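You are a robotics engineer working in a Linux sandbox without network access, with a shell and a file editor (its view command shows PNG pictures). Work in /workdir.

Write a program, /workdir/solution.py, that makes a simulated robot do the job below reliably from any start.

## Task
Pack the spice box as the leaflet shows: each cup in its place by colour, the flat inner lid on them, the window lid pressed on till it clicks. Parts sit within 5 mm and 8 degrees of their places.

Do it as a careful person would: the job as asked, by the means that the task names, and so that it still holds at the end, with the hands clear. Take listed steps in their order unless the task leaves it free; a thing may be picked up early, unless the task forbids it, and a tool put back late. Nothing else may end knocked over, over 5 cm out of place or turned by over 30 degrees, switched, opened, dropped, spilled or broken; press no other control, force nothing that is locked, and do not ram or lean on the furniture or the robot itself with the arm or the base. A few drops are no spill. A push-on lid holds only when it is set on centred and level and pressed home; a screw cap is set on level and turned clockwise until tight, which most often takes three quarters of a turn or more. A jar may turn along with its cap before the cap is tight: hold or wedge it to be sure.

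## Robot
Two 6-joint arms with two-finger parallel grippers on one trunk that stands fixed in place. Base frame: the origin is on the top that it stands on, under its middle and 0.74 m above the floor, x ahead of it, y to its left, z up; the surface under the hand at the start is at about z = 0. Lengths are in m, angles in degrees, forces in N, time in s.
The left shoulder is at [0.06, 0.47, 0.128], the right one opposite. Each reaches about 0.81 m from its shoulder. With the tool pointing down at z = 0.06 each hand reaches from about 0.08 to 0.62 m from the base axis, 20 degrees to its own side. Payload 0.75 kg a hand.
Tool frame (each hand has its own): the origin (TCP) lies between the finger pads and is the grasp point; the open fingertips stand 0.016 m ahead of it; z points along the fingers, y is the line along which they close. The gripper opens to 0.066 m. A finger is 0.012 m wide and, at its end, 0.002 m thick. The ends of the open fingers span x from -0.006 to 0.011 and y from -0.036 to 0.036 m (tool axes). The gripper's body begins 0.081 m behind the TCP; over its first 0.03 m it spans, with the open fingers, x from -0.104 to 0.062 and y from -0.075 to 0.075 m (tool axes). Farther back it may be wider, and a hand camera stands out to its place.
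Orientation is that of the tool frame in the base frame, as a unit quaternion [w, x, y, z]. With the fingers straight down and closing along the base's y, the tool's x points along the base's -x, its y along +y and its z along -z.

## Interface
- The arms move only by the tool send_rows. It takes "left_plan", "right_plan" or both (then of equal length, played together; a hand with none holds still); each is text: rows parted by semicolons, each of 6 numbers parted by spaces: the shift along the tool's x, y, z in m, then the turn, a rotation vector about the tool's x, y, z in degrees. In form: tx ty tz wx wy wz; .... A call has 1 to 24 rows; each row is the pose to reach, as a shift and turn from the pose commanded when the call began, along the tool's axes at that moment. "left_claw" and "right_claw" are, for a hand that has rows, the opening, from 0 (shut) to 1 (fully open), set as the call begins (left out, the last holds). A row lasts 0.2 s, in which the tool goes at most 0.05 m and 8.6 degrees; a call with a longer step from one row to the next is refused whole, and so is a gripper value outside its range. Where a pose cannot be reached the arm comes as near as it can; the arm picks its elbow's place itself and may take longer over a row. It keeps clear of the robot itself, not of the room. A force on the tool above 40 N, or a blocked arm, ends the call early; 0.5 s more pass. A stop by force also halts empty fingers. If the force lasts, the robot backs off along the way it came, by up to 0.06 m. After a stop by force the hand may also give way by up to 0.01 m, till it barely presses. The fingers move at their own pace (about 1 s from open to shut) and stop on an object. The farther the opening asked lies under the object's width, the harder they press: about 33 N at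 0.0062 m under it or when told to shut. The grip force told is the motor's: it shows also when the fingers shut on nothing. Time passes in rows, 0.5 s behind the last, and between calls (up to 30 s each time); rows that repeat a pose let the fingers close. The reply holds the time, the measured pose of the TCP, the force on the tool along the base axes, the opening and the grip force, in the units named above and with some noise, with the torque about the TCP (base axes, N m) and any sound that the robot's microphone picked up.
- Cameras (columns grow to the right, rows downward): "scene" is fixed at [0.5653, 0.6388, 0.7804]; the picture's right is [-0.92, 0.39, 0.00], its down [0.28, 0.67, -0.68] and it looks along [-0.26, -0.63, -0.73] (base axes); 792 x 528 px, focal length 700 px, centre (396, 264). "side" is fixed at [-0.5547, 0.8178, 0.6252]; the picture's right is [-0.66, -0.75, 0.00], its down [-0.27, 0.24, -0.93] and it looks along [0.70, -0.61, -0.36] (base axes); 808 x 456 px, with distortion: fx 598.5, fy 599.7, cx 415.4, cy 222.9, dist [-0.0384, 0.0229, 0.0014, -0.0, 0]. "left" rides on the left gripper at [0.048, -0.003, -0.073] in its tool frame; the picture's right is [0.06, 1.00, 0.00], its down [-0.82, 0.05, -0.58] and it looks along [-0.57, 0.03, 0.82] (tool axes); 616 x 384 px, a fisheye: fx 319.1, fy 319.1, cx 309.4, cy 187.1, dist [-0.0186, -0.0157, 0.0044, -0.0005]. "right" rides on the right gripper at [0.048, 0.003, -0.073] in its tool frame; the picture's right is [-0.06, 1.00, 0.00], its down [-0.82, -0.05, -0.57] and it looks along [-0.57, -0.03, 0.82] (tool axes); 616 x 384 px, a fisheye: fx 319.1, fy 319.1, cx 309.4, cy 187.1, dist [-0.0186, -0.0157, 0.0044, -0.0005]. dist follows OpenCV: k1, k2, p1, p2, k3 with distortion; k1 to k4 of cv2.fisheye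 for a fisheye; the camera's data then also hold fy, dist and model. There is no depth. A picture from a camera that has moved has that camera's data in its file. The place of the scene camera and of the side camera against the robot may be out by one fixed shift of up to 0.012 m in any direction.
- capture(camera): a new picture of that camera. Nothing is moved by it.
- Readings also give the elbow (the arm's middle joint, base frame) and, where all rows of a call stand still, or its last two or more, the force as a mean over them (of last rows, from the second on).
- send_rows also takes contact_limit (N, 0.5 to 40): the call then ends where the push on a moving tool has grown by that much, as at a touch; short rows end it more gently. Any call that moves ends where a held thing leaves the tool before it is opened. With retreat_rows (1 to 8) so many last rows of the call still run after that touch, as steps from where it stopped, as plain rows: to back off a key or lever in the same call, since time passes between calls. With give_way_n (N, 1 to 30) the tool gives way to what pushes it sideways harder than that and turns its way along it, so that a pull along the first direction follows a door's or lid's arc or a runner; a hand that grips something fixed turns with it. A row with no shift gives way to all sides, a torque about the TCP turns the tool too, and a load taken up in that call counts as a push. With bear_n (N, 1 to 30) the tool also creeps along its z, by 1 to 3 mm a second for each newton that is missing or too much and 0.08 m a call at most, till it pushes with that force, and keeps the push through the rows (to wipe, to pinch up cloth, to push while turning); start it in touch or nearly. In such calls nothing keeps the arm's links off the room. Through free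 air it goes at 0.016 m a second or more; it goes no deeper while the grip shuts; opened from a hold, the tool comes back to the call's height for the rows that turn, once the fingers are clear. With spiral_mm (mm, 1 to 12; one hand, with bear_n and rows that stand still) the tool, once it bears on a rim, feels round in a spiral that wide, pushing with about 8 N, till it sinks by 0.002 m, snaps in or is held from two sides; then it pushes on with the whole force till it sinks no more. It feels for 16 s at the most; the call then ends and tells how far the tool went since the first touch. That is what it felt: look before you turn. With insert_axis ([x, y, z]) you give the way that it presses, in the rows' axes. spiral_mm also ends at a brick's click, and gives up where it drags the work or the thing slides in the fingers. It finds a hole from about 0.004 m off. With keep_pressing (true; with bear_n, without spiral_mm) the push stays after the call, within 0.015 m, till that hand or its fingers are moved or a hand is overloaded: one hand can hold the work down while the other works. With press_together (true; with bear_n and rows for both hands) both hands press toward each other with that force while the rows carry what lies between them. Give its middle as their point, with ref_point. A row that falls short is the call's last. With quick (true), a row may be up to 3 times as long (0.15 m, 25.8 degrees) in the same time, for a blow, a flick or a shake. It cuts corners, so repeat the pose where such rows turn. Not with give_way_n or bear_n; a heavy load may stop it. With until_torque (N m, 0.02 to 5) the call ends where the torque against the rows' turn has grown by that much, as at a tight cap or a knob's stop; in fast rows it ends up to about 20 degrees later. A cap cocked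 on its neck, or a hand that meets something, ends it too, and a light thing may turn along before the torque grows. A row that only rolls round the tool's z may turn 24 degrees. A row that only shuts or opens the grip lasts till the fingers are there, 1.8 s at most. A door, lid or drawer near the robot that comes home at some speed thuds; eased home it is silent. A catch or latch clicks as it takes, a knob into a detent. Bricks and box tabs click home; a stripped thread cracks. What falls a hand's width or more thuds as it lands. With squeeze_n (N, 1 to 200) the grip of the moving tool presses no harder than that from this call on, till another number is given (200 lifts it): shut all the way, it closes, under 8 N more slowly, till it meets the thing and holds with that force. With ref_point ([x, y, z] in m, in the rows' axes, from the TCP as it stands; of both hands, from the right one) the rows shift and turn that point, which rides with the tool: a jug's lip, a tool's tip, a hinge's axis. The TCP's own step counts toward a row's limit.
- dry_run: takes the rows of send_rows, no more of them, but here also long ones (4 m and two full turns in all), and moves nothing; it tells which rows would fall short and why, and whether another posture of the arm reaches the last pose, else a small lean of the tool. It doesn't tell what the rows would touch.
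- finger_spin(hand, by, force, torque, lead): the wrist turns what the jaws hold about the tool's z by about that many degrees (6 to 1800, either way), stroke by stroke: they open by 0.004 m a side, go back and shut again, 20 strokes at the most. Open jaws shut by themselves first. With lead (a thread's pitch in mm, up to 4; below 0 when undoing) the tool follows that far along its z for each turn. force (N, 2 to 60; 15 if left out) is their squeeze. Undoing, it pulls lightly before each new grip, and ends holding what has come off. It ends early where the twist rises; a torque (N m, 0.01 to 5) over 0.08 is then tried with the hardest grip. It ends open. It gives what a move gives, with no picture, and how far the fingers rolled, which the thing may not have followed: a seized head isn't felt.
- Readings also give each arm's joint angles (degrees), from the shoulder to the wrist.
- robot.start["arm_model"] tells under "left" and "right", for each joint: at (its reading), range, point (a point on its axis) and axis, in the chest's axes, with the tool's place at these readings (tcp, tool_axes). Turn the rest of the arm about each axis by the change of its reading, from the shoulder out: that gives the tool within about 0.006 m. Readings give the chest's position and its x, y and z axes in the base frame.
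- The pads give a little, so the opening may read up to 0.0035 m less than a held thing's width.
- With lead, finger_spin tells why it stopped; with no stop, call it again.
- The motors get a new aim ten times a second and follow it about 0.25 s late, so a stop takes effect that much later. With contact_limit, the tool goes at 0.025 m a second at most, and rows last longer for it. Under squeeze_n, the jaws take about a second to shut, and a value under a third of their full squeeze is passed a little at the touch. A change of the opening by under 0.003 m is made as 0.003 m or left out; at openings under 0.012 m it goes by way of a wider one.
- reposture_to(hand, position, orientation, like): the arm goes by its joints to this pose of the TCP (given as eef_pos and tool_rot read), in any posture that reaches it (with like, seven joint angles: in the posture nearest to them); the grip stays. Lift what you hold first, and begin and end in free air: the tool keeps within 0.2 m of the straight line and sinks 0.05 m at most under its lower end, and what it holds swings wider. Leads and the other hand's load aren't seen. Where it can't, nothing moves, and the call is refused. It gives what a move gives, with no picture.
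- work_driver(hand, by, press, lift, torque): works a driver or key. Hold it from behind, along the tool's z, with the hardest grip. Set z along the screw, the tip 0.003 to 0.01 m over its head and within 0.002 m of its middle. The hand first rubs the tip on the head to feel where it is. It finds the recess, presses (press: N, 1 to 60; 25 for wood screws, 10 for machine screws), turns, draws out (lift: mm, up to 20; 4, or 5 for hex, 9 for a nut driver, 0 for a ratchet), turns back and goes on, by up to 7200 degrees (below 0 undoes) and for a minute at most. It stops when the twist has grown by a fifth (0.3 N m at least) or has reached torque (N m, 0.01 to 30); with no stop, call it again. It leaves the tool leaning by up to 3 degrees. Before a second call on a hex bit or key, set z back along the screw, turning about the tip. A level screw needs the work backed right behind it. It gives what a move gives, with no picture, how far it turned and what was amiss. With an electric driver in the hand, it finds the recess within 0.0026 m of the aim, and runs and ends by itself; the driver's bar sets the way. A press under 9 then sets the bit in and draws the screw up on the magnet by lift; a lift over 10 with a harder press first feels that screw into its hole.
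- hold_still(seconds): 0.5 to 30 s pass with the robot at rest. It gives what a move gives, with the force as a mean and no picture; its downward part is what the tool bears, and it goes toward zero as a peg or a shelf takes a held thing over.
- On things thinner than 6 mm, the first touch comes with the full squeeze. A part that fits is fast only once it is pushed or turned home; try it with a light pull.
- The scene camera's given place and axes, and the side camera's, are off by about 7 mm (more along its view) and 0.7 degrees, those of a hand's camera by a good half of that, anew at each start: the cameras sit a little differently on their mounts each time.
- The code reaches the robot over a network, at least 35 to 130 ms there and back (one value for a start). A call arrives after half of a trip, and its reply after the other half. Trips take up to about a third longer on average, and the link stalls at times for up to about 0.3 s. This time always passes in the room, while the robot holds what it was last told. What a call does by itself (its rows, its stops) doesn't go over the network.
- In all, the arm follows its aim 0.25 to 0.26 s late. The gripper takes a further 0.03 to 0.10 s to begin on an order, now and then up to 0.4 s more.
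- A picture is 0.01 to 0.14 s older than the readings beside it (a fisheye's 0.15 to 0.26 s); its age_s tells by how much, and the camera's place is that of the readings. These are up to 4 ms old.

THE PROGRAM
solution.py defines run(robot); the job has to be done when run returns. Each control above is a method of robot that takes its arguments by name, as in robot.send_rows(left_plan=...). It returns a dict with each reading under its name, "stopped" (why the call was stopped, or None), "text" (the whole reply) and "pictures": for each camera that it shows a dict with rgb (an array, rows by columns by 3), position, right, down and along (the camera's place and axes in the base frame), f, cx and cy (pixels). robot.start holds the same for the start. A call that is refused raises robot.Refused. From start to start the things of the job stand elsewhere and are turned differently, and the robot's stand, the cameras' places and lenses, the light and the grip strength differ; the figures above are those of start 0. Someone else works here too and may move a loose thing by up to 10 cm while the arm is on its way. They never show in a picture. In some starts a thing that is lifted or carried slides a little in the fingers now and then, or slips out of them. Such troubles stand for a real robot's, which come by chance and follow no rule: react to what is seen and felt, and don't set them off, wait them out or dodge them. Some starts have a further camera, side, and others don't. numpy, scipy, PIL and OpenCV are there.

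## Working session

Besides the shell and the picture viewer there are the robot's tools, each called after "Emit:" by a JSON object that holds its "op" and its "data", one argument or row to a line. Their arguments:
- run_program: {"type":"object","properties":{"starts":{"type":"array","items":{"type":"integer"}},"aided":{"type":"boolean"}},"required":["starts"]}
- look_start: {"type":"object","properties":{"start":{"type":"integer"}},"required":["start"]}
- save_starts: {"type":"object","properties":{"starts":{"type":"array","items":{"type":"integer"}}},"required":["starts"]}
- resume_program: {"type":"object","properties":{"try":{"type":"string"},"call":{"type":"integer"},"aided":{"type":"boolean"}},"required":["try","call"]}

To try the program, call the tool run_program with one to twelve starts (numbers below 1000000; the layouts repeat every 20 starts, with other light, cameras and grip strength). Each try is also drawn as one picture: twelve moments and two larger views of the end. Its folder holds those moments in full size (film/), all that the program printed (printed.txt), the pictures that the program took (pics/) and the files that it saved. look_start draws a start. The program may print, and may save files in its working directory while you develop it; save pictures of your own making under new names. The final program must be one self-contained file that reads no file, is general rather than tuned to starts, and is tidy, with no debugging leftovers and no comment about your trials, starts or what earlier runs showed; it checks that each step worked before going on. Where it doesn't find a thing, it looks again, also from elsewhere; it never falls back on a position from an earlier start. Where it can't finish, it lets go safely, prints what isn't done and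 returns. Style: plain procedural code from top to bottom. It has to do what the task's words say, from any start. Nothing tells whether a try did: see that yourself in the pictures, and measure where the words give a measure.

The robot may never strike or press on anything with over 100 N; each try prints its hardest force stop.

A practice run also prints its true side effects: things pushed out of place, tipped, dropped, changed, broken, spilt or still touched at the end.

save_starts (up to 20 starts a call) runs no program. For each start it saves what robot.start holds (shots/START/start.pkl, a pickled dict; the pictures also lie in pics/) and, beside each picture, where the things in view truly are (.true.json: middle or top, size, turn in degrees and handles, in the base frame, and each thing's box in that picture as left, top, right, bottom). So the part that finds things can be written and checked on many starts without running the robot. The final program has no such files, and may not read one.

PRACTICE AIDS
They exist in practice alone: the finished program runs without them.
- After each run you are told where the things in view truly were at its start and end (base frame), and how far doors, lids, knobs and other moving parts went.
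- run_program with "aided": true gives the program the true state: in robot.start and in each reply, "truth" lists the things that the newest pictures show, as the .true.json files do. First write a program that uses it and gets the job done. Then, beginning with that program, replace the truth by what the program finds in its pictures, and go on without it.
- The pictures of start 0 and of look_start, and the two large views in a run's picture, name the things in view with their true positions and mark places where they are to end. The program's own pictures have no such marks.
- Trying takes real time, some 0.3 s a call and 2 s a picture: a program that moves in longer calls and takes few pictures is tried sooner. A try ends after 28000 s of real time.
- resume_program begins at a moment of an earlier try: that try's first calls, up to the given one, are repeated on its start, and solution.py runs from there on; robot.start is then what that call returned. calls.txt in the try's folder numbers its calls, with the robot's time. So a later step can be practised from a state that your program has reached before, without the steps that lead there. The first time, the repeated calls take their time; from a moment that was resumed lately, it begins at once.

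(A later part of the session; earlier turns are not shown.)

```bash
cd /workdir; ls; ls runs; wc src/*; df -h . | tail -1; nproc
```

```text
__pycache__
build.sh
pics
runs
shots
solution.py
src
start0
tmp
002_start0
003_start21
003_start43
003_start8
004_start8
005_start8
006_start0
006_start2
007_start0
007_start5
008_start0
009_start0
010_start1
010_start2
011_start12
011_start13
011_start3
011_start4
011_start5
011_start6
011_start8
011_start9
   71   675  4468 src/10_head.py
  114   465  4238 src/20_arm.py
  239  1734 13042 src/30_eye.py
  119   704  5632 src/40_move.py
  156   933  7422 src/50_find.py
  222  1341 10611 src/60_hold.py
  219  1096  9231 src/70_task.py
 1140  6948 54644 total
/dev/vda        252G  3.6G   78G   5% /
2
```

```bash
cd /workdir; cat src/10_head.py src/20_arm.py src/30_eye.py
```

```text
"""Pack the spice box: seven cups as the leaflet shows them, the inner lid, the window lid.

Everything in the job is round, so the hand cameras find each thing by its rims. The same rims
calibrate the arms. A hand's pose is that of the point between its fingertips; a thing's place is
the middle of its top. Lengths are in metres, angles in radians.
"""
import cv2
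import numpy as np
from scipy.ndimage import gaussian_filter1d, maximum_filter
from scipy.optimize import least_squares, linear_sum_assignment
from scipy.spatial.transform import Rotation

DEG = np.pi / 180
UP = np.array([0.0, 0.0, 1.0])

# The robot. Points of the hand are in its own axes, from between the fingertips.
JOINTS = [0, 1, 3, 4, 5, 6]
FULL_OPENING = 0.066
TIPS = np.array([0.0025, 0.0, 0.016])
HAND_LENGTH, WRIST_REACH = 0.216, (0.2, 0.568)
HAND_BODY = np.array([[x, y, z] for z in (-0.097, -0.15) for x, y in
                      ((-0.104, -0.03), (-0.104, 0.03), (0.062, -0.03), (0.062, 0.03), (0, -0.075), (0, 0.075))])
FINGER_EDGES = [((-0.0254, 0.0058, -0.056), (-0.0065, 0.0004, -0.004), 14),
                ((-0.0035, 0.0, 0.0), (0.0035, 0.0, 0.0), 6),
                ((0.0056, 0.0032, -0.003), (0.0122, 0.0178, -0.036), 12)]
FINGER_OUTLINE = np.array([[-0.036, 0.009, -0.086], [-0.005, 0.0, 0.0], [0.005, 0.0, 0.0], [0.005, 0.002, 0.0],
                           [0.0135, 0.021, -0.043], [0.0135, 0.2, -0.043], [-0.036, 0.2, -0.086]])
# A finger's half width and thickness at its end, and how they grow along it.
FINGER_END, FINGER_TAPER = np.array([0.005, 0.002]), np.array([0.36, 0.44])
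# How far the joints, the arm's foot and the hand may be from where the motors read them.
ERROR_SPREAD = np.r_[np.array([1, 0.7, 0.7, 3, 3, 3]) * DEG, [0.006] * 3, [0.003] * 3, [0.3 * DEG] * 3]
# By how much a command has to lead each joint: when it turns backward, and when it turns forward.
JOINT_LEAD = np.array([[-0.18, -1.55, -1.0, -0.15, -0.25, -0.2], [0.18, -0.3, 0.0, 0.2, 0.25, 0.15]]) * DEG
# The least turn that a joint makes reliably, and how far such a turn may miss.
JOINT_STEP = np.array([0.15, 0.15, 0.2, 0.2, 0.2, 0.3]) * DEG
JOINT_SCATTER = 0.12 * DEG

# The things. A ring is (radius, height from the thing's top, how it looks); "match" is the share of the rings
# that has to show. A thing is gripped where it is "width" wide, with the fingertips "depth" below its top.
CUP = {"rings": [(0.0274, 0.0, "rim")], "match": 0.62, "radius": 0.028, "height": 0.036,
       "width": 0.056, "depth": 0.008, "squeeze": 20, "window": 0.0}
BOX = {"rings": [(0.088, 0.0, "either")], "match": 0.7, "radius": 0.0895, "height": 0.048,
       "inside": 0.087, "floor": 0.003}
INNER_LID = {"rings": [(0.0812, -0.0121, "rise"), (0.0857, -0.0122, "fall"), (0.0107, 0.0, "fall")],
             "match": 0.55, "radius": 0.0855, "height": 0.0165, "width": 0.0214, "depth": 0.008, "squeeze": 200,
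             "window": 0.079, "seat": 0.0555}
WINDOW_LID = {"rings": [(0.0677, -0.0213, "rise"), (0.076, -0.0217, "fall"), (0.0913, -0.0348, "fall")],
              "match": 0.5, "radius": 0.093, "height": 0.049, "width": 0.032, "depth": 0.014, "squeeze": 200,
              "window": 0.065, "seat": 0.086}
SHAPES = {"box": BOX, "inner lid": INNER_LID, "window lid": WINDOW_LID}
RIM_WIDTH = 0.0012
TRAY_FLOOR, TRAY_MARGIN, BOARD_TOP = 0.004, 0.07, 0.008
# The heights at which empty fingertips and the foot of a carried cup clear what stands on the table.
TRAVEL_HEIGHT, CARRY_HEIGHT = 0.1, 0.06

# The places in the box, in steps of PITCH: the middle one, then clockwise from the far side.
PATTERN = np.array([[0, 0, 0]] + [[np.cos(k * np.pi / 3), -np.sin(k * np.pi / 3), 0] for k in range(6)])
PITCH = 0.0585
FILLING_ORDER = (1, 2, 6, 3, 5, 4, 0)

# The spices' colours as (log red/green, log green/blue, log brightness).
SPICES = {"turmeric": (0.22, 1.3, 4.8), "chilli": (1.15, 0.23, 4.25), "cardamom": (-0.24, 0.66, 4.6),
          "urad": (-0.01, 0.08, 5.15), "mustard": (0.07, 0.02, 3.7), "masoor": (0.57, 0.65, 4.75),
          "cumin": (0.26, 0.4, 4.4)}
COLOUR_SPREAD = np.array([0.05, 0.05, 0.35]) + np.abs(list(SPICES.values())) * [0.05, 0.12, 0]

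# The leaflet leans back, facing the robot. Its axes: up the page, to the left, out of the page.
# Its sides are measured from the middle of its diagram.
LEAFLET_AXES = Rotation.from_euler("y", -60 * DEG).as_matrix()
LEAFLET_SIDES = (-0.31, 0.14)
DIAGRAM = {"rings": [(0.13, 0.0, "rise")], "match": 0.7, "radius": 0.13, "pitch": 0.084}


# ---------------------------------------------------------------- geometry

def unit(v):
    return v / np.linalg.norm(v, axis=-1, keepdims=True)


def rot(vector):
    return cv2.Rodrigues(np.asarray(vector, float))[0]


def turn_between(start, end):
    return Rotation.from_matrix(end @ start.T).as_rotvec()


def squared_up(matrix):
    return Rotation.from_matrix(matrix).as_matrix()


def heading(angle):
    return np.stack([np.cos(angle), np.sin(angle), np.zeros_like(angle)], -1)


def bearing(v):
    return np.arctan2(v[1], v[0])


def wrapped(angle):
    return (angle + np.pi) % (2 * np.pi) - np.pi


def at_height(point, z):
    return np.array([point[0], point[1], z])


def apart(a, b):
    """Distance as seen from above."""
    return np.linalg.norm(np.asarray(a)[..., :2] - np.asarray(b)[..., :2], axis=-1)


def pointing_down(yaw, lean=0.0):
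    """Axes of a hand whose camera faces yaw, with the fingertips leaning that way by lean."""
    return rot(UP * yaw) @ rot([0.0, np.pi - lean, 0.0])


# ---------------------------------------------------------------- the arms

def read_pose(arm, q):
    """The hand's pose at joint angles q as the motors read it, and its Jacobian."""
    turn, shift, axes, points = np.eye(3), arm["chest"], [], []
    for axis, point, angle in zip(arm["axes"], arm["points"], q - arm["zero"]):
        axes.append(turn @ axis)
        points.append(turn @ point + shift)
        turn = turn @ rot(axis * angle)
        shift = points[-1] - turn @ point
    place = turn @ arm["tips"] + shift
    jacobian = np.hstack([np.cross(axes, place - np.array(points)), axes]).T
    return place, turn @ arm["tool"], jacobian


def error_basis(axes, jacobian):
    """How each of an arm's errors shifts and turns its hand."""
    eye, zero = np.eye(3), np.zeros((3, 3))
    return np.hstack([jacobian, np.block([[eye, axes, zero], [zero, zero, axes]])])


def true_pose(arm, q=None):
    place, axes, jacobian = read_pose(arm, arm["q"] if q is None else q)
    twist = error_basis(axes, jacobian) @ arm["errors"]
    return place + twist[:3], rot(twist[3:]) @ axes, jacobian


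def joints_for(arm, place, axes, q, model=true_pose):
    """Joint angles near q for a pose, and by how much they miss it."""
    for _ in range(40):
        now, now_axes, jacobian = model(arm, q)
        miss = np.r_[place - now, turn_between(now_axes, axes)]
        if np.linalg.norm(miss) < 1e-5:
            break
        step = np.linalg.solve(jacobian.T @ jacobian + 1e-5 * np.eye(6), jacobian.T @ miss)
        q = q + step / max(1.0, np.abs(step).max() / 0.3)
    return q, np.linalg.norm(miss)


def camera_axes(picture):
    return squared_up(np.stack([picture["right"], picture["down"], picture["along"]], 1))


def new_arm(robot, name):
    start, model = robot.start, robot.start["arm_model"][name]
    tool = squared_up(np.array(model["tool_axes"]).T)
    arm = {"robot": robot, "name": name, "tool": tool, "tips": model["tcp"] + tool @ TIPS,
           "chest": np.array(start[name + "_eef_pos"]) - model["tcp"],
           "axes": unit(np.array(model["axis"])[JOINTS]), "points": np.array(model["point"])[JOINTS],
           "zero": np.array(model["at"])[JOINTS] * DEG, "range": np.array(model["range"])[JOINTS] * DEG,
           "errors": np.zeros(len(ERROR_SPREAD)), "lead": JOINT_LEAD.copy(),
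           "opening": start[name + "_opening"], "held": None, "heard": ""}
    arm["q"] = arm["command"] = arm["zero"]
    arm["shoulder"] = arm["chest"] + arm["points"][1]
    place, axes, _ = read_pose(arm, arm["q"])
    picture = start["pictures"].get(name) or robot.capture(camera=name)["pictures"][name]
    arm["lens"] = {key: picture[key] for key in ("f", "fy", "cx", "cy", "dist")}
    arm["read mount"] = arm["mount"] = (axes.T @ (picture["position"] - place), axes.T @ camera_axes(picture))
    return arm


def take_reading(arm, reply):
    w, x, y, z = reply[arm["name"] + "_tool_rot"]
    axes = Rotation.from_quat([x, y, z, w]).as_matrix()
    place = reply[arm["name"] + "_eef_pos"] + axes @ TIPS
    rough = np.array(reply[arm["name"] + "_joint angles"])[JOINTS] * DEG
    arm["q"] = joints_for(arm, place, axes, rough, read_pose)[0]
    arm["opening"] = reply[arm["name"] + "_opening"]


# ---------------------------------------------------------------- the hand cameras

def project(lens, points):
    """Fisheye pixels of points given in the camera's axes."""
    x, y, z = np.moveaxis(points, -1, 0)
    off_axis = np.sqrt(x * x + y * y) + 1e-9
    angle = np.arctan2(off_axis, z)
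    scale = angle * np.polyval(np.r_[lens["dist"][::-1], 1.0], np.minimum(angle * angle, 2.5)) / off_axis
    return np.stack([lens["f"] * scale * x + lens["cx"], lens["fy"] * scale * y + lens["cy"]], -1)


def pixels(view, points):
    return project(view["arm"]["lens"], (points - view["eye"]) @ view["eye axes"])


def sample(image, where):
    return cv2.remap(image, where.astype(np.float32), None, cv2.INTER_LINEAR, borderMode=cv2.BORDER_REPLICATE)


def clear_of_fingers(arm, size):
    """1 where a picture shows the room, 0 on the fingers and outside the lens."""
    mask = np.zeros(size, np.uint8)
    lens = arm["lens"]
    cv2.circle(mask, (int(lens["cx"]), int(lens["cy"])), int(1.04 * lens["f"]), 1, -1)
    outline = np.linspace(FINGER_OUTLINE, np.roll(FINGER_OUTLINE, -1, 0), 12, axis=1).reshape(-1, 3)
    for side in (-1, 1):
        points = (outline + [0, arm["opening"] / 2, 0]) * [1, side, 1]
        cv2.fillPoly(mask, [project(lens, (points - arm["mount"][0]) @ arm["mount"][1]).astype(np.int32)], 0)
    return cv2.erode(mask, np.ones((9, 9), np.uint8), borderValue=0).astype(np.float32)


def place_view(view):
    """Work out where a picture was taken from, by the latest calibration."""
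    arm = view["arm"]
    view["hand"], view["hand axes"], _ = true_pose(arm, view["q"])
    view["eye"] = view["hand"] + view["hand axes"] @ arm["mount"][0]
    view["eye axes"] = view["hand axes"] @ arm["mount"][1]
    return view


def look(arm):
    """Take a picture. Its darkest channel is kept as "steel": bare metal is bright there, colours are dark."""
    picture = arm["robot"].capture(camera=arm["name"])["pictures"][arm["name"]]
    axes = camera_axes(picture) @ arm["read mount"][1].T
    q = joints_for(arm, read_pose(arm, arm["q"])[0], axes, arm["q"], read_pose)[0]
    rgb = cv2.GaussianBlur(np.asarray(picture["rgb"], np.float32), (0, 0), 0.6)
    return place_view({"arm": arm, "q": q, "rgb": rgb, "steel": rgb.min(2),
                       "clear": clear_of_fingers(arm, rgb.shape[:2])})


def find_line(image, where, along, kind, reach, width=0.0):
    """Search across each of some pixels for a line: its pixel, its normal and its strength.

    Going outward, brightness may "rise" or "fall" at the line, or do "either". A "rim" is a bright line
    from afar, and a band of some width with an edge on each side from close by.
    """
    along = unit(along)
    normal = np.stack([along[:, 1], -along[:, 0]], 1)
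    steps = np.arange(-reach - 7, reach + 7.01, 0.2)
    inner = np.arange(35, len(steps) - 35)
    colours = np.mean([sample(image, (where + k * along)[:, None] + normal[:, None] * steps[:, None])
                       for k in (-1.8, -0.6, 0.6, 1.8)], 0)
    if kind == "rim" and np.median(width) > 2.6:
        edge = np.linalg.norm(gaussian_filter1d(colours, 3.5, axis=1, order=1) * 5, axis=2) ** 0.5
        half = np.rint(np.minimum(np.hypot(width / 2, 0.8), 3.5) * 5).astype(int)[:, None]
        response = (np.take_along_axis(edge, inner - half, 1) + np.take_along_axis(edge, inner + half, 1)) ** 2 / 4
    else:
        slope = gaussian_filter1d(colours.min(2), 5, axis=1, order=1) * 5
        ridge = np.maximum(-np.gradient(slope, axis=1) * 7.5, 0)
        response = {"rim": ridge, "rise": slope, "fall": -slope, "either": np.hypot(slope, ridge)}[kind][:, inner]
    peaks = response * (response == maximum_filter(response, (1, 5)))
    best = 1 + (peaks * np.exp(-0.7 * (steps[inner] / reach) ** 2))[:, 1:-1].argmax(1)
    return where + normal * steps[inner[best]][:, None], normal, peaks[np.arange(len(best)), best]


def calibrate_mount(arm, views):
    """Find where the camera sits on the hand from the outline of the open fingers."""
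    image = np.mean([view["rgb"].mean(2, keepdims=True) for view in views], 0).repeat(3, 2)
    one = np.vstack([np.linspace(a, b, n) for a, b, n in FINGER_EDGES]) + [0, arm["opening"] / 2, 0]
    way = np.vstack([np.tile(np.subtract(b, a), (n, 1)) for a, b, n in FINGER_EDGES])
    points, ways = np.vstack([one, one * [1, -1, 1]]), np.vstack([way, way * [-1, 1, -1]])
    place, axes = arm["read mount"]

    def seen(x, what):
        return project(arm["lens"], (what - place - x[:3]) @ rot(x[3:]) @ axes)

    x = np.zeros(6)
    normal = find_line(image, seen(x, points), seen(x, points + 0.01 * ways) - seen(x, points), "rise", 1)[1]
    shifts = np.mgrid[-16:17, -12:13, -20:21].reshape(3, -1).T * 0.001
    soft = cv2.GaussianBlur(np.sqrt(image[..., 0]), (0, 0), 1.5)
    scores = []
    for some in np.array_split(shifts, 8):
        where = seen(x, points - some[:, None])
        scores.extend(np.tanh((sample(soft, where + 2 * normal) - sample(soft, where - 2 * normal)) / 2).mean(1))
    x[:3] = shifts[np.argmax(scores)]
    for reach in (4, 2):
        where = seen(x, points)
        found, normal, _ = find_line(image, where, seen(x, points + 0.01 * ways) - where, "rise", reach)
        fit = least_squares(lambda x: np.r_[((seen(x, points) - found) * normal).sum(1), x[3:] / 0.007], x,
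                            x_scale=1e-3, loss="soft_l1", f_scale=0.5)
        x = fit.x
    arm["mount"] = (place + x[:3], rot(x[3:]) @ axes)
    for view in views:
        place_view(view)["clear"] = clear_of_fingers(arm, soft.shape)
    return np.median(np.abs(fit.fun)) < 0.5


def ring_score(view, grid, cell, radius, kind):
    """For each point of a level grid, how well a ring about it shows in the picture."""
    where = pixels(view, grid)
    top = cv2.GaussianBlur(np.sqrt(sample(view["steel"], where)), (0, 0), 1.0)
    clear = sample(view["clear"], where)
    half = int(radius / cell + 3)
    v, u = np.mgrid[-half:half + 1, -half:half + 1]
    angle = np.arctan2(v, u)
    ring = np.exp(-2 * (np.hypot(u, v) - radius / cell) ** 2)

    def round_ring(image, weight):
        kernel = (ring * weight / ring.sum()).astype(np.float32)
        return cv2.filter2D(image, -1, kernel, borderType=cv2.BORDER_CONSTANT)

    def agreement(a, b, angle):
        weight = clear / (np.hypot(a, b) + 0.06)
        return round_ring(a * weight, np.cos(angle)) + round_ring(b * weight, np.sin(angle))

    x, y = cv2.Sobel(top, -1, 1, 0) / 8, cv2.Sobel(top, -1, 0, 1) / 8
    if kind == "rim":
        xx, yy, xy = (cv2.Sobel(top, -1, a, b) / 4 for a, b in ((2, 0), (0, 2), (1, 1)))
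        size, bright = np.hypot(x, y) + 1e-6, 2 * (xx + yy < 0).astype(np.float32)
        score = agreement((x * x - y * y) / size + bright * (yy - xx), 2 * x * y / size - bright * 2 * xy, 2 * angle)
    else:
        score = agreement(x, y, angle) * (1 if kind == "rise" else -1)
    return score / np.maximum(round_ring(clear, 1.0), 0.55)


def candidates(view, rings, near, span, depth, count):
    """The likeliest places of a level thing within span of near and within depth of its height."""
    height = max(view["eye"][2] - near[2], 0.06)
    widest = max(ring[0] for ring in rings)
    cell = max(1.5 * np.linalg.norm(view["eye"] - near) / view["arm"]["lens"]["f"], widest / 90, span / 180)
    steps = np.arange(-span - widest - 3 * cell, span + widest + 3 * cell, cell)
    grid = np.stack(np.broadcast_arrays(steps[None], steps[:, None], 0.0), -1) + near
    levels = int(round(depth * widest / (cell * height)))
    heights = np.arange(-levels, levels + 1) * cell * height / widest
    scores = np.array([np.mean([ring_score(view, grid + UP * (dz + z), cell, radius, kind)
                                for radius, z, kind in rings], 0) for dz in heights])
    best = scores.max(0) * (apart(grid, near) <= span + cell)
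    rows, columns = np.nonzero((best == maximum_filter(best, 7)) & (best > 0.15))
    order = np.argsort(-best[rows, columns])[:count]
    return [grid[r, c] + UP * heights[scores[:, r, c].argmax()] for r, c in zip(rows[order], columns[order])]


def fit_rings(view, rings, centre, axis=UP, slack=(0.01, 3 * DEG), reaches=(4, 2.5, 2)):
    """Fit a thing's place and axis to its rings. slack tells how far height and axis may be from those given.

    "match" is the share of the rings in sight that lie on a line in the picture, "sight" the share in sight.
    """
    counts = [int(30 + 1100 * ring[0]) for ring in rings]
    angles = np.concatenate([np.linspace(0, 2 * np.pi, n, endpoint=False) for n in counts])
    radii, heights, kinds = (np.repeat(column, counts) for column in zip(*rings))
    upright = rot(np.cross(UP, axis))
    points = (heading(angles) * radii[:, None] + UP * heights[:, None]) @ upright.T
    onward = points + 1e-4 * heading(angles - np.pi / 2) @ upright.T
    outward = points + RIM_WIDTH * heading(angles) @ upright.T
    prior = 1 / np.array([0.02, 0.02, slack[0], slack[1], slack[1]]) ** 2

    def seen(x, what=points):
        return pixels(view, centre + x[:3] + what @ rot([x[3], x[4], 0.0]).T)

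    x = np.zeros(5)
    found, normal, strength = np.zeros((len(points), 2)), np.zeros((len(points), 2)), np.zeros(len(points))
    for reach in reaches:
        where = seen(x)
        along, across = unit(seen(x, onward) - where), seen(x, outward) - where
        width = np.abs(along[:, 0] * across[:, 1] - along[:, 1] * across[:, 0])
        clear = sample(view["clear"], where[None])[0] > 0.99
        for kind in set(kinds):
            these = kinds == kind
            found[these], normal[these], strength[these] = find_line(view["rgb"], where[these], along[these], kind,
                                                                     reach, width[these])
        trust = clear * np.clip(strength / 3, 0, 1)
        for _ in range(4):
            where = seen(x)
            miss = ((found - where) * normal).sum(1)
            jacobian = np.stack([((seen(x + step) - where) * normal).sum(1) for step in np.eye(5) * 1e-5], 1) / 1e-5
            weighted = jacobian.T * trust / (1 + (4 * miss / reach) ** 2)
            x = x + np.linalg.solve(weighted @ jacobian + np.diag(prior), weighted @ miss - prior * x)
    good = (trust > 0.25) & (np.abs(miss) < 0.8)
    return {"centre": centre + x[:3], "axis": rot([x[3], x[4], 0.0]) @ upright @ UP,
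            "match": good.sum() / max(clear.sum(), 1), "sight": clear.mean()}


def disc_colour(view, centre, radius, axes=np.eye(3)):
    """Median colour of a disc, or None if little of it is in sight."""
    k = np.arange(120)
    where = pixels(view, centre + (heading(2.4 * k) * radius * np.sqrt(k / 120)[:, None]) @ axes.T)[None]
    clear = sample(view["clear"], where)[0] > 0.5
    return np.median(sample(view["rgb"], where)[0][clear], 0) if clear.mean() > 0.3 else None


def calibrate_arms(arms, sightings):
    """Find the arms' errors that bring all sightings of each thing to one place, level and at its height."""
    sites = sorted({s["site"] for s in sightings if s["site"]})
    size = len(ERROR_SPREAD)
    prior = np.r_[np.tile(ERROR_SPREAD, len(arms)), np.full(2 * len(sites), 10.0)] ** -2.0
    x = np.r_[np.concatenate([arm["errors"] for arm in arms]), np.zeros(2 * len(sites))]
    for leeway in (1e4, 10, 4, 2, 2, 2):
        matrix, vector = np.diag(prior), -prior * x
        for s in sightings:
            first = size * [arm["name"] for arm in arms].index(s["arm"])
            twist = s["basis"] @ x[first:first + size]
            lever, axis = s["vectors"] @ rot(twist[3:]).T
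            miss = np.r_[UP * s["height"] - s["hand"] - twist[:3] - lever, -axis[:2]]
            jacobian = np.zeros((5, len(x)))
            jacobian[:3, first:first + size] = s["basis"][:3] + np.cross(s["basis"][3:].T, lever).T
            jacobian[3:, first:first + size] = np.cross(s["basis"][3:].T, axis).T[:2]
            weight = 1 / s["spread"] ** 2
            if s["site"]:
                k = size * len(arms) + 2 * sites.index(s["site"])
                miss[:2] += x[k:k + 2]
                jacobian[:2, k:k + 2] = -np.eye(2)
            else:
                weight[:2] = 0
            weighted = jacobian.T * weight / (1 + weight * miss ** 2 / leeway ** 2)
            matrix, vector = matrix + weighted @ jacobian, vector + weighted @ miss
        x = x + np.linalg.solve(matrix, vector)
    for k, arm in enumerate(arms):
        arm["errors"] = x[k * size:(k + 1) * size]


def sighting(view, fit, height, tilt_spread, site=None):
    """What calibrate_arms needs to know of a thing that was seen standing level at a known height."""
    hand, axes, jacobian = read_pose(view["arm"], view["q"])
    vectors = np.array([fit["centre"] - view["hand"], fit["axis"]]) @ view["hand axes"] @ axes.T
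    spread = 0.0007 + 0.015 * np.sum((fit["centre"] - view["eye"]) ** 2)
    return {"arm": view["arm"]["name"], "site": site, "hand": hand, "vectors": vectors, "height": height,
            "basis": error_basis(axes, jacobian), "spread": np.r_[[spread] * 3, [tilt_spread] * 2] / fit["sight"]}
```

```bash
cd /workdir; cat src/40_move.py src/50_find.py
```

```text
# ---------------------------------------------------------------- moving

def take_command(arm):
    """Give the arm a known command: the one under which it stays where it is."""
    arm["command"] = arm["q"] + arm["lead"].mean(0)
    place, axes, _ = read_pose(arm, arm["command"])
    x, y, z, w = Rotation.from_matrix(axes).as_quat().tolist()
    take_reading(arm, arm["robot"].reposture_to(hand=arm["name"], position=(place - axes @ TIPS).tolist(),
                                                orientation=[w, x, y, z],
                                                like=np.insert(arm["command"] / DEG, 2, 0.0).tolist()))


def send(arm, commands, opening=None, **options):
    """Play joint commands as rows. Returns the last reply; after a stop the remaining rows are dropped."""
    name = arm["name"]
    if opening is not None:
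        options[name + "_claw"] = float(np.clip(opening / FULL_OPENING, 0, 1))
    for first in range(0, len(commands), 24):
        place, axes, _ = read_pose(arm, arm["command"])
        rows = []
        for q in commands[first:first + 24]:
            to, to_axes, _ = read_pose(arm, q)
            shift = to - to_axes @ TIPS - place + axes @ TIPS
            rows.append(" ".join("%.5f" % v for v in np.r_[shift @ axes, turn_between(axes, to_axes) @ axes / DEG]))
        reply = arm["robot"].send_rows(**{name + "_plan": "; ".join(rows)}, **options)
        take_reading(arm, reply)
        arm["command"] = q
        arm["heard"] += str(reply.get("heard") or "")
        if reply["stopped"]:
            take_command(arm)
            break
    return reply


def set_fingers(arm, opening, rows=3, **options):
    return send(arm, [arm["command"]] * rows, opening, **options)


def facing(arm, place, axes):
    """A hand's yaw, counted on from straight ahead of its shoulder as the wrist has to turn."""
    ahead = bearing(place - arm["shoulder"])
    return ahead + wrapped(bearing(axes[:, 1]) - np.pi / 2 - ahead)


def within_reach(arm, place, axes):
    stretch = np.linalg.norm(place - HAND_LENGTH * axes[:, 2] - arm["shoulder"])
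    roll = facing(arm, place, axes) - bearing(place - arm["shoulder"])
    return WRIST_REACH[0] < stretch < WRIST_REACH[1] and abs(roll) < 150 * DEG


def joint_path(arm, waypoints, axes, speed):
    """Joint angles, row by row, that take the hand through waypoints, starting and ending gently."""
    start, start_axes, _ = true_pose(arm)
    corners = np.vstack([start, waypoints])
    lengths = np.r_[0, np.cumsum(np.linalg.norm(np.diff(corners, axis=0), axis=1) + 1e-9)]
    swing = facing(arm, corners[-1], axes) - facing(arm, start, start_axes)
    tip = turn_between(start_axes, rot(-UP * swing) @ axes)
    rows = int(np.ceil(1.5 * max(lengths[-1] / (0.2 * speed), (abs(swing) + np.linalg.norm(tip)) / (6.5 * DEG))))
    path = [arm["q"]]
    for u in np.arange(1, rows + 1) / rows:
        s = u * u * (3 - 2 * u)
        place = np.array([np.interp(s * lengths[-1], lengths, column) for column in corners.T])
        path.append(joints_for(arm, place, rot(UP * swing * s) @ rot(tip * s) @ start_axes, path[-1])[0])
    return path[1:]


def follow(arm, path, free=True):
    """Play a joint path, leading each joint by as much as it will trail. Moves through free air refine that lead."""
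    joints = np.arange(6)
    lead, mark, way = arm["command"] - arm["q"], arm["q"], np.zeros(6, int)
    moved = np.zeros(6, bool)
    commands = []
    for q in path:
        going = (np.abs(q - mark) > JOINT_STEP / 2) | (moved & ((q > mark) == way))
        way, mark, moved = np.where(going, q > mark, way), np.where(going, q, mark), moved | going
        lead = np.where(going, arm["lead"][way, joints], lead)
        commands.append(mark + lead)
    reply = send(arm, commands + commands[-1:])
    if free and not reply["stopped"]:
        short = moved * np.clip(mark - arm["q"], -0.5 * DEG, 0.5 * DEG)
        arm["lead"] += 0.2 * short
        arm["lead"][way, joints] += 0.25 * short
    return not reply["stopped"]


def move(arm, waypoints, axes, speed=0.15, free=True):
    """Take the hand through waypoints. False if it was stopped on the way."""
    return follow(arm, joint_path(arm, waypoints, axes, speed), free)


def travel(arm, place, axes):
    """Take the hand to a pose over everything that stands on the table."""
    now, now_axes, _ = true_pose(arm)
    if now[2] < TRAVEL_HEIGHT - 0.02 and apart(now, place) > 0.02:
        move(arm, [at_height(now, TRAVEL_HEIGHT)], now_axes)
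    above = at_height(place, max(place[2], min(true_pose(arm)[0][2], TRAVEL_HEIGHT)))
    return move(arm, [above, place], axes, 0.2)


def settle(arm, place, axes, tolerance=0.0012):
    """Nudge the hand onto a pose. Each joint that turns adds some scatter, so as few as possible are turned."""
    scale = np.r_[tolerance, tolerance, 1.5 * tolerance, 1 * DEG, 1 * DEG, 2 * DEG]
    for _ in range(6):
        now, now_axes, jacobian = true_pose(arm)
        miss, jacobian = np.r_[place - now, turn_between(now_axes, axes)] / scale, jacobian / scale[:, None]
        if np.abs(miss).max() < 1:
            break
        nudges = []
        for choice in range(1, 64):
            turned = (choice >> np.arange(6)) & 1
            step = np.linalg.lstsq(jacobian * turned, miss, rcond=1e-6)[0]
            step = turned * np.copysign(np.maximum(np.abs(step), JOINT_STEP), step)
            nudges.append((np.sum((miss - jacobian @ step) ** 2) + np.sum((jacobian * turned * JOINT_SCATTER) ** 2),
                           choice, step))
        if not follow(arm, [arm["q"] + min(nudges)[2]]):
            return False
    return True


# ---------------------------------------------------------------- finding things

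def shape_of(name):
    return SHAPES.get(name, CUP)


def colour_misfits(colour):
    """How far a colour is from that of each spice."""
    r, g, b = np.log(colour + 10)
    return np.linalg.norm(([r - g, g - b, (r + g + b) / 3] - np.array(list(SPICES.values()))) / COLOUR_SPREAD, axis=1)


def round_things(view, shape, near, span, depth, sight, axis=UP, tilt=5 * DEG):
    """The things of a shape that a picture shows within span of near and within depth of its height."""
    fits = [fit_rings(view, shape["rings"], near, axis, (0.01, tilt))]
    if span > shape["radius"] or fits[0]["match"] < shape["match"] + 0.25:
        fits += [fit_rings(view, shape["rings"], centre, axis, (0.01, tilt)) for centre in
                 candidates(view, shape["rings"][:2], near, span, depth, int(2 + 3 * span / shape["radius"]))]
    things = []
    for fit in sorted(fits, key=lambda fit: -fit["match"] * (1 + fit["sight"])):
        as_expected = np.linalg.norm(fit["centre"] - near) < 0.003
        if fit["match"] > shape["match"] - 0.1 * as_expected and fit["sight"] > sight and \
                all(apart(fit["centre"], other["centre"]) > 1.5 * shape["radius"] for other in things):
            things.append(fit)
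    return things


def spices_of(view, cup, leeway=0.0):
    """The spices that a cup may hold, by its colour: the likeliest, and those within leeway of that."""
    colour = disc_colour(view, cup["centre"] - 0.004 * cup["axis"], 0.015)
    if colour is None:
        return []
    misfits = colour_misfits(colour)
    return [name for name, misfit in zip(SPICES, misfits) if misfit <= min(misfits.min(), 4.5) + leeway]


def cups_in(view, near, span, depth=0.006):
    """The cups that a picture shows, by the names of their spices."""
    return {name: cup for cup in reversed(round_things(view, CUP, near, span, depth, 0.6))
            if cup["match"] > 0.75 for name in spices_of(view, cup)}


def locate(view, name, near, span=0.02, depth=0.006, sight=0.45, axis=UP, tilt=5 * DEG):
    """One thing in a picture, or None."""
    for fit in round_things(view, shape_of(name), near, span, depth, sight, axis, tilt):
        if name not in SPICES or name in spices_of(view, fit, 2.0 * (apart(fit["centre"], near) < 0.02)):
            return fit
    return None


def look_at(arm, target, yaw, distance, lean=-12 * DEG):
    """Aim the hand's camera at a point, from as near to the given side and distance as the arm reaches."""
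    ahead = bearing(target - arm["shoulder"])
    for share in np.linspace(0, 1, 11):
        axes = pointing_down(yaw + share * wrapped(ahead - yaw), lean + share * 30 * DEG)
        place = target - axes @ (arm["mount"][0] + distance * arm["mount"][1][:, 2])
        place[2] = max(place[2], TRAVEL_HEIGHT + 0.02)
        if within_reach(arm, place, axes):
            travel(arm, place, axes)
            break
    return look(arm)


def diagram_in(view, near):
    """The leaflet's diagram in a picture: its middle, and its spices, first the central one, then clockwise."""
    page = {**view, "eye": view["eye"] @ LEAFLET_AXES, "eye axes": LEAFLET_AXES.T @ view["eye axes"]}
    for fit in round_things(page, DIAGRAM, near @ LEAFLET_AXES, 0.15, 0.08, 0.4):
        axes = rot(np.cross(UP, fit["axis"]))
        colours = [disc_colour(page, fit["centre"] + axes @ spot * DIAGRAM["pitch"], 0.4 * DIAGRAM["pitch"], axes)
                   for spot in PATTERN]
        if all(colour is not None for colour in colours):
            misfits = np.array([colour_misfits(colour) for colour in colours])
            discs, spices = linear_sum_assignment(misfits ** 2)
            if misfits[discs, spices].max() < 5:
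                return LEAFLET_AXES @ fit["centre"], [list(SPICES)[k] for k in spices]
    return None


def read_leaflet(job):
    for y, distance in ((0.16, 0.32), (0.08, 0.32), (0.24, 0.32), (0.16, 0.36), (0.0, 0.36)):
        near = np.array([0.55, y, 0.12])
        found = diagram_in(look_at(job["left"], near, 0.0, distance, 15 * DEG), near)
        if found:
            job["leaflet"], job["order"] = found
            return
    raise RuntimeError("the leaflet could not be read")


def rest_height(name):
    return shape_of(name)["height"] + (TRAY_FLOOR if name in SPICES else 0.0 if name == "box" else BOARD_TOP)


def calibrate_on(job, views):
    """Calibrate a camera and the arms on pictures of the cups and the box, and note where these stand."""
    arm = views[0]["arm"]
    if not calibrate_mount(arm, views):
        raise RuntimeError("the %s camera does not show its fingers" % arm["name"])
    for depth in (0.025, 0.008):
        sightings = list(job["sightings"])
        for view in map(place_view, views):
            ahead = view["eye"] - view["eye axes"][:, 2] * view["eye"][2] / view["eye axes"][2, 2]
            found = cups_in(view, at_height(ahead, CUP["height"] + TRAY_FLOOR), 0.22, depth)
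            found["box"] = locate(view, "box", at_height(ahead, BOX["height"]), 0.22, depth, 0.6)
            for name, fit in found.items():
                if fit:
                    job["places"][name] = fit["centre"]
                    sightings.append(sighting(view, fit, rest_height(name), (1 if name in SPICES else 0.3) * DEG, name))
        calibrate_arms([job["left"], job["right"]], sightings)
    job["sightings"] = sightings


def park(arm):
    """Take a hand out of the other one's way."""
    side = np.sign(arm["shoulder"][1])
    place = np.array([0.22, 0.26 * side, 0.2])
    if np.linalg.norm(true_pose(arm)[0] - place) > 0.03:
        travel(arm, place, pointing_down(-side * 30 * DEG, -8 * DEG))


def use(job, hand):
    """Clear the middle of the table for one hand."""
    park(job["right" if hand == "left" else "left"])
    return job[hand]


def find(job, name, near=None):
    """Look for a thing where it was last seen, then all round that place."""
    near = job["places"][name] if near is None else near
    for k, offset in enumerate(np.vstack([PATTERN[0], PATTERN * 0.11])):
        target = at_height(near + offset, rest_height(name))
        target[0] = np.clip(target[0], 0.17, 0.45 if name in SHAPES else 0.4)
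        arm = use(job, "left" if target[1] > 0.06 else "right")
        view = look_at(arm, target, bearing(target - arm["shoulder"]) * (1 - k % 2), 0.26)
        fit = (locate(view, name, target, 0.17, 0.01, 0.5)
               or locate(view, name, target + 0.03 * UP, 0.17, 0.025, 0.5, tilt=15 * DEG))
        if fit:
            job["places"][name] = fit["centre"]
            return fit
    raise RuntimeError("the %s was not found" % name)


def survey(job):
    """Look over the table with both hands."""
    left = use(job, "left")
    calibrate_on(job, [look_at(left, np.array([0.33, y, 0.04]), yaw * DEG, distance) for y, yaw, distance in
                       ((0.24, 35, 0.24), (0.05, -80, 0.26), (0.1, -40, 0.24), (0.2, 0, 0.3))])
    read_leaflet(job)
    for name in ["box", *SPICES]:
        if name not in job["places"]:
            find(job, name, np.array([0.33, 0.2 if name in SPICES else -0.05, rest_height(name)]))
    job["tray"] = np.array([job["places"][name] for name in SPICES])
    right = use(job, "right")
    calibrate_on(job, [look_at(right, job["places"]["box"] + 0.05 * heading(yaw * DEG), yaw * DEG, 0.27)
                       for yaw in (0.0, 100.0, 55.0)])
```

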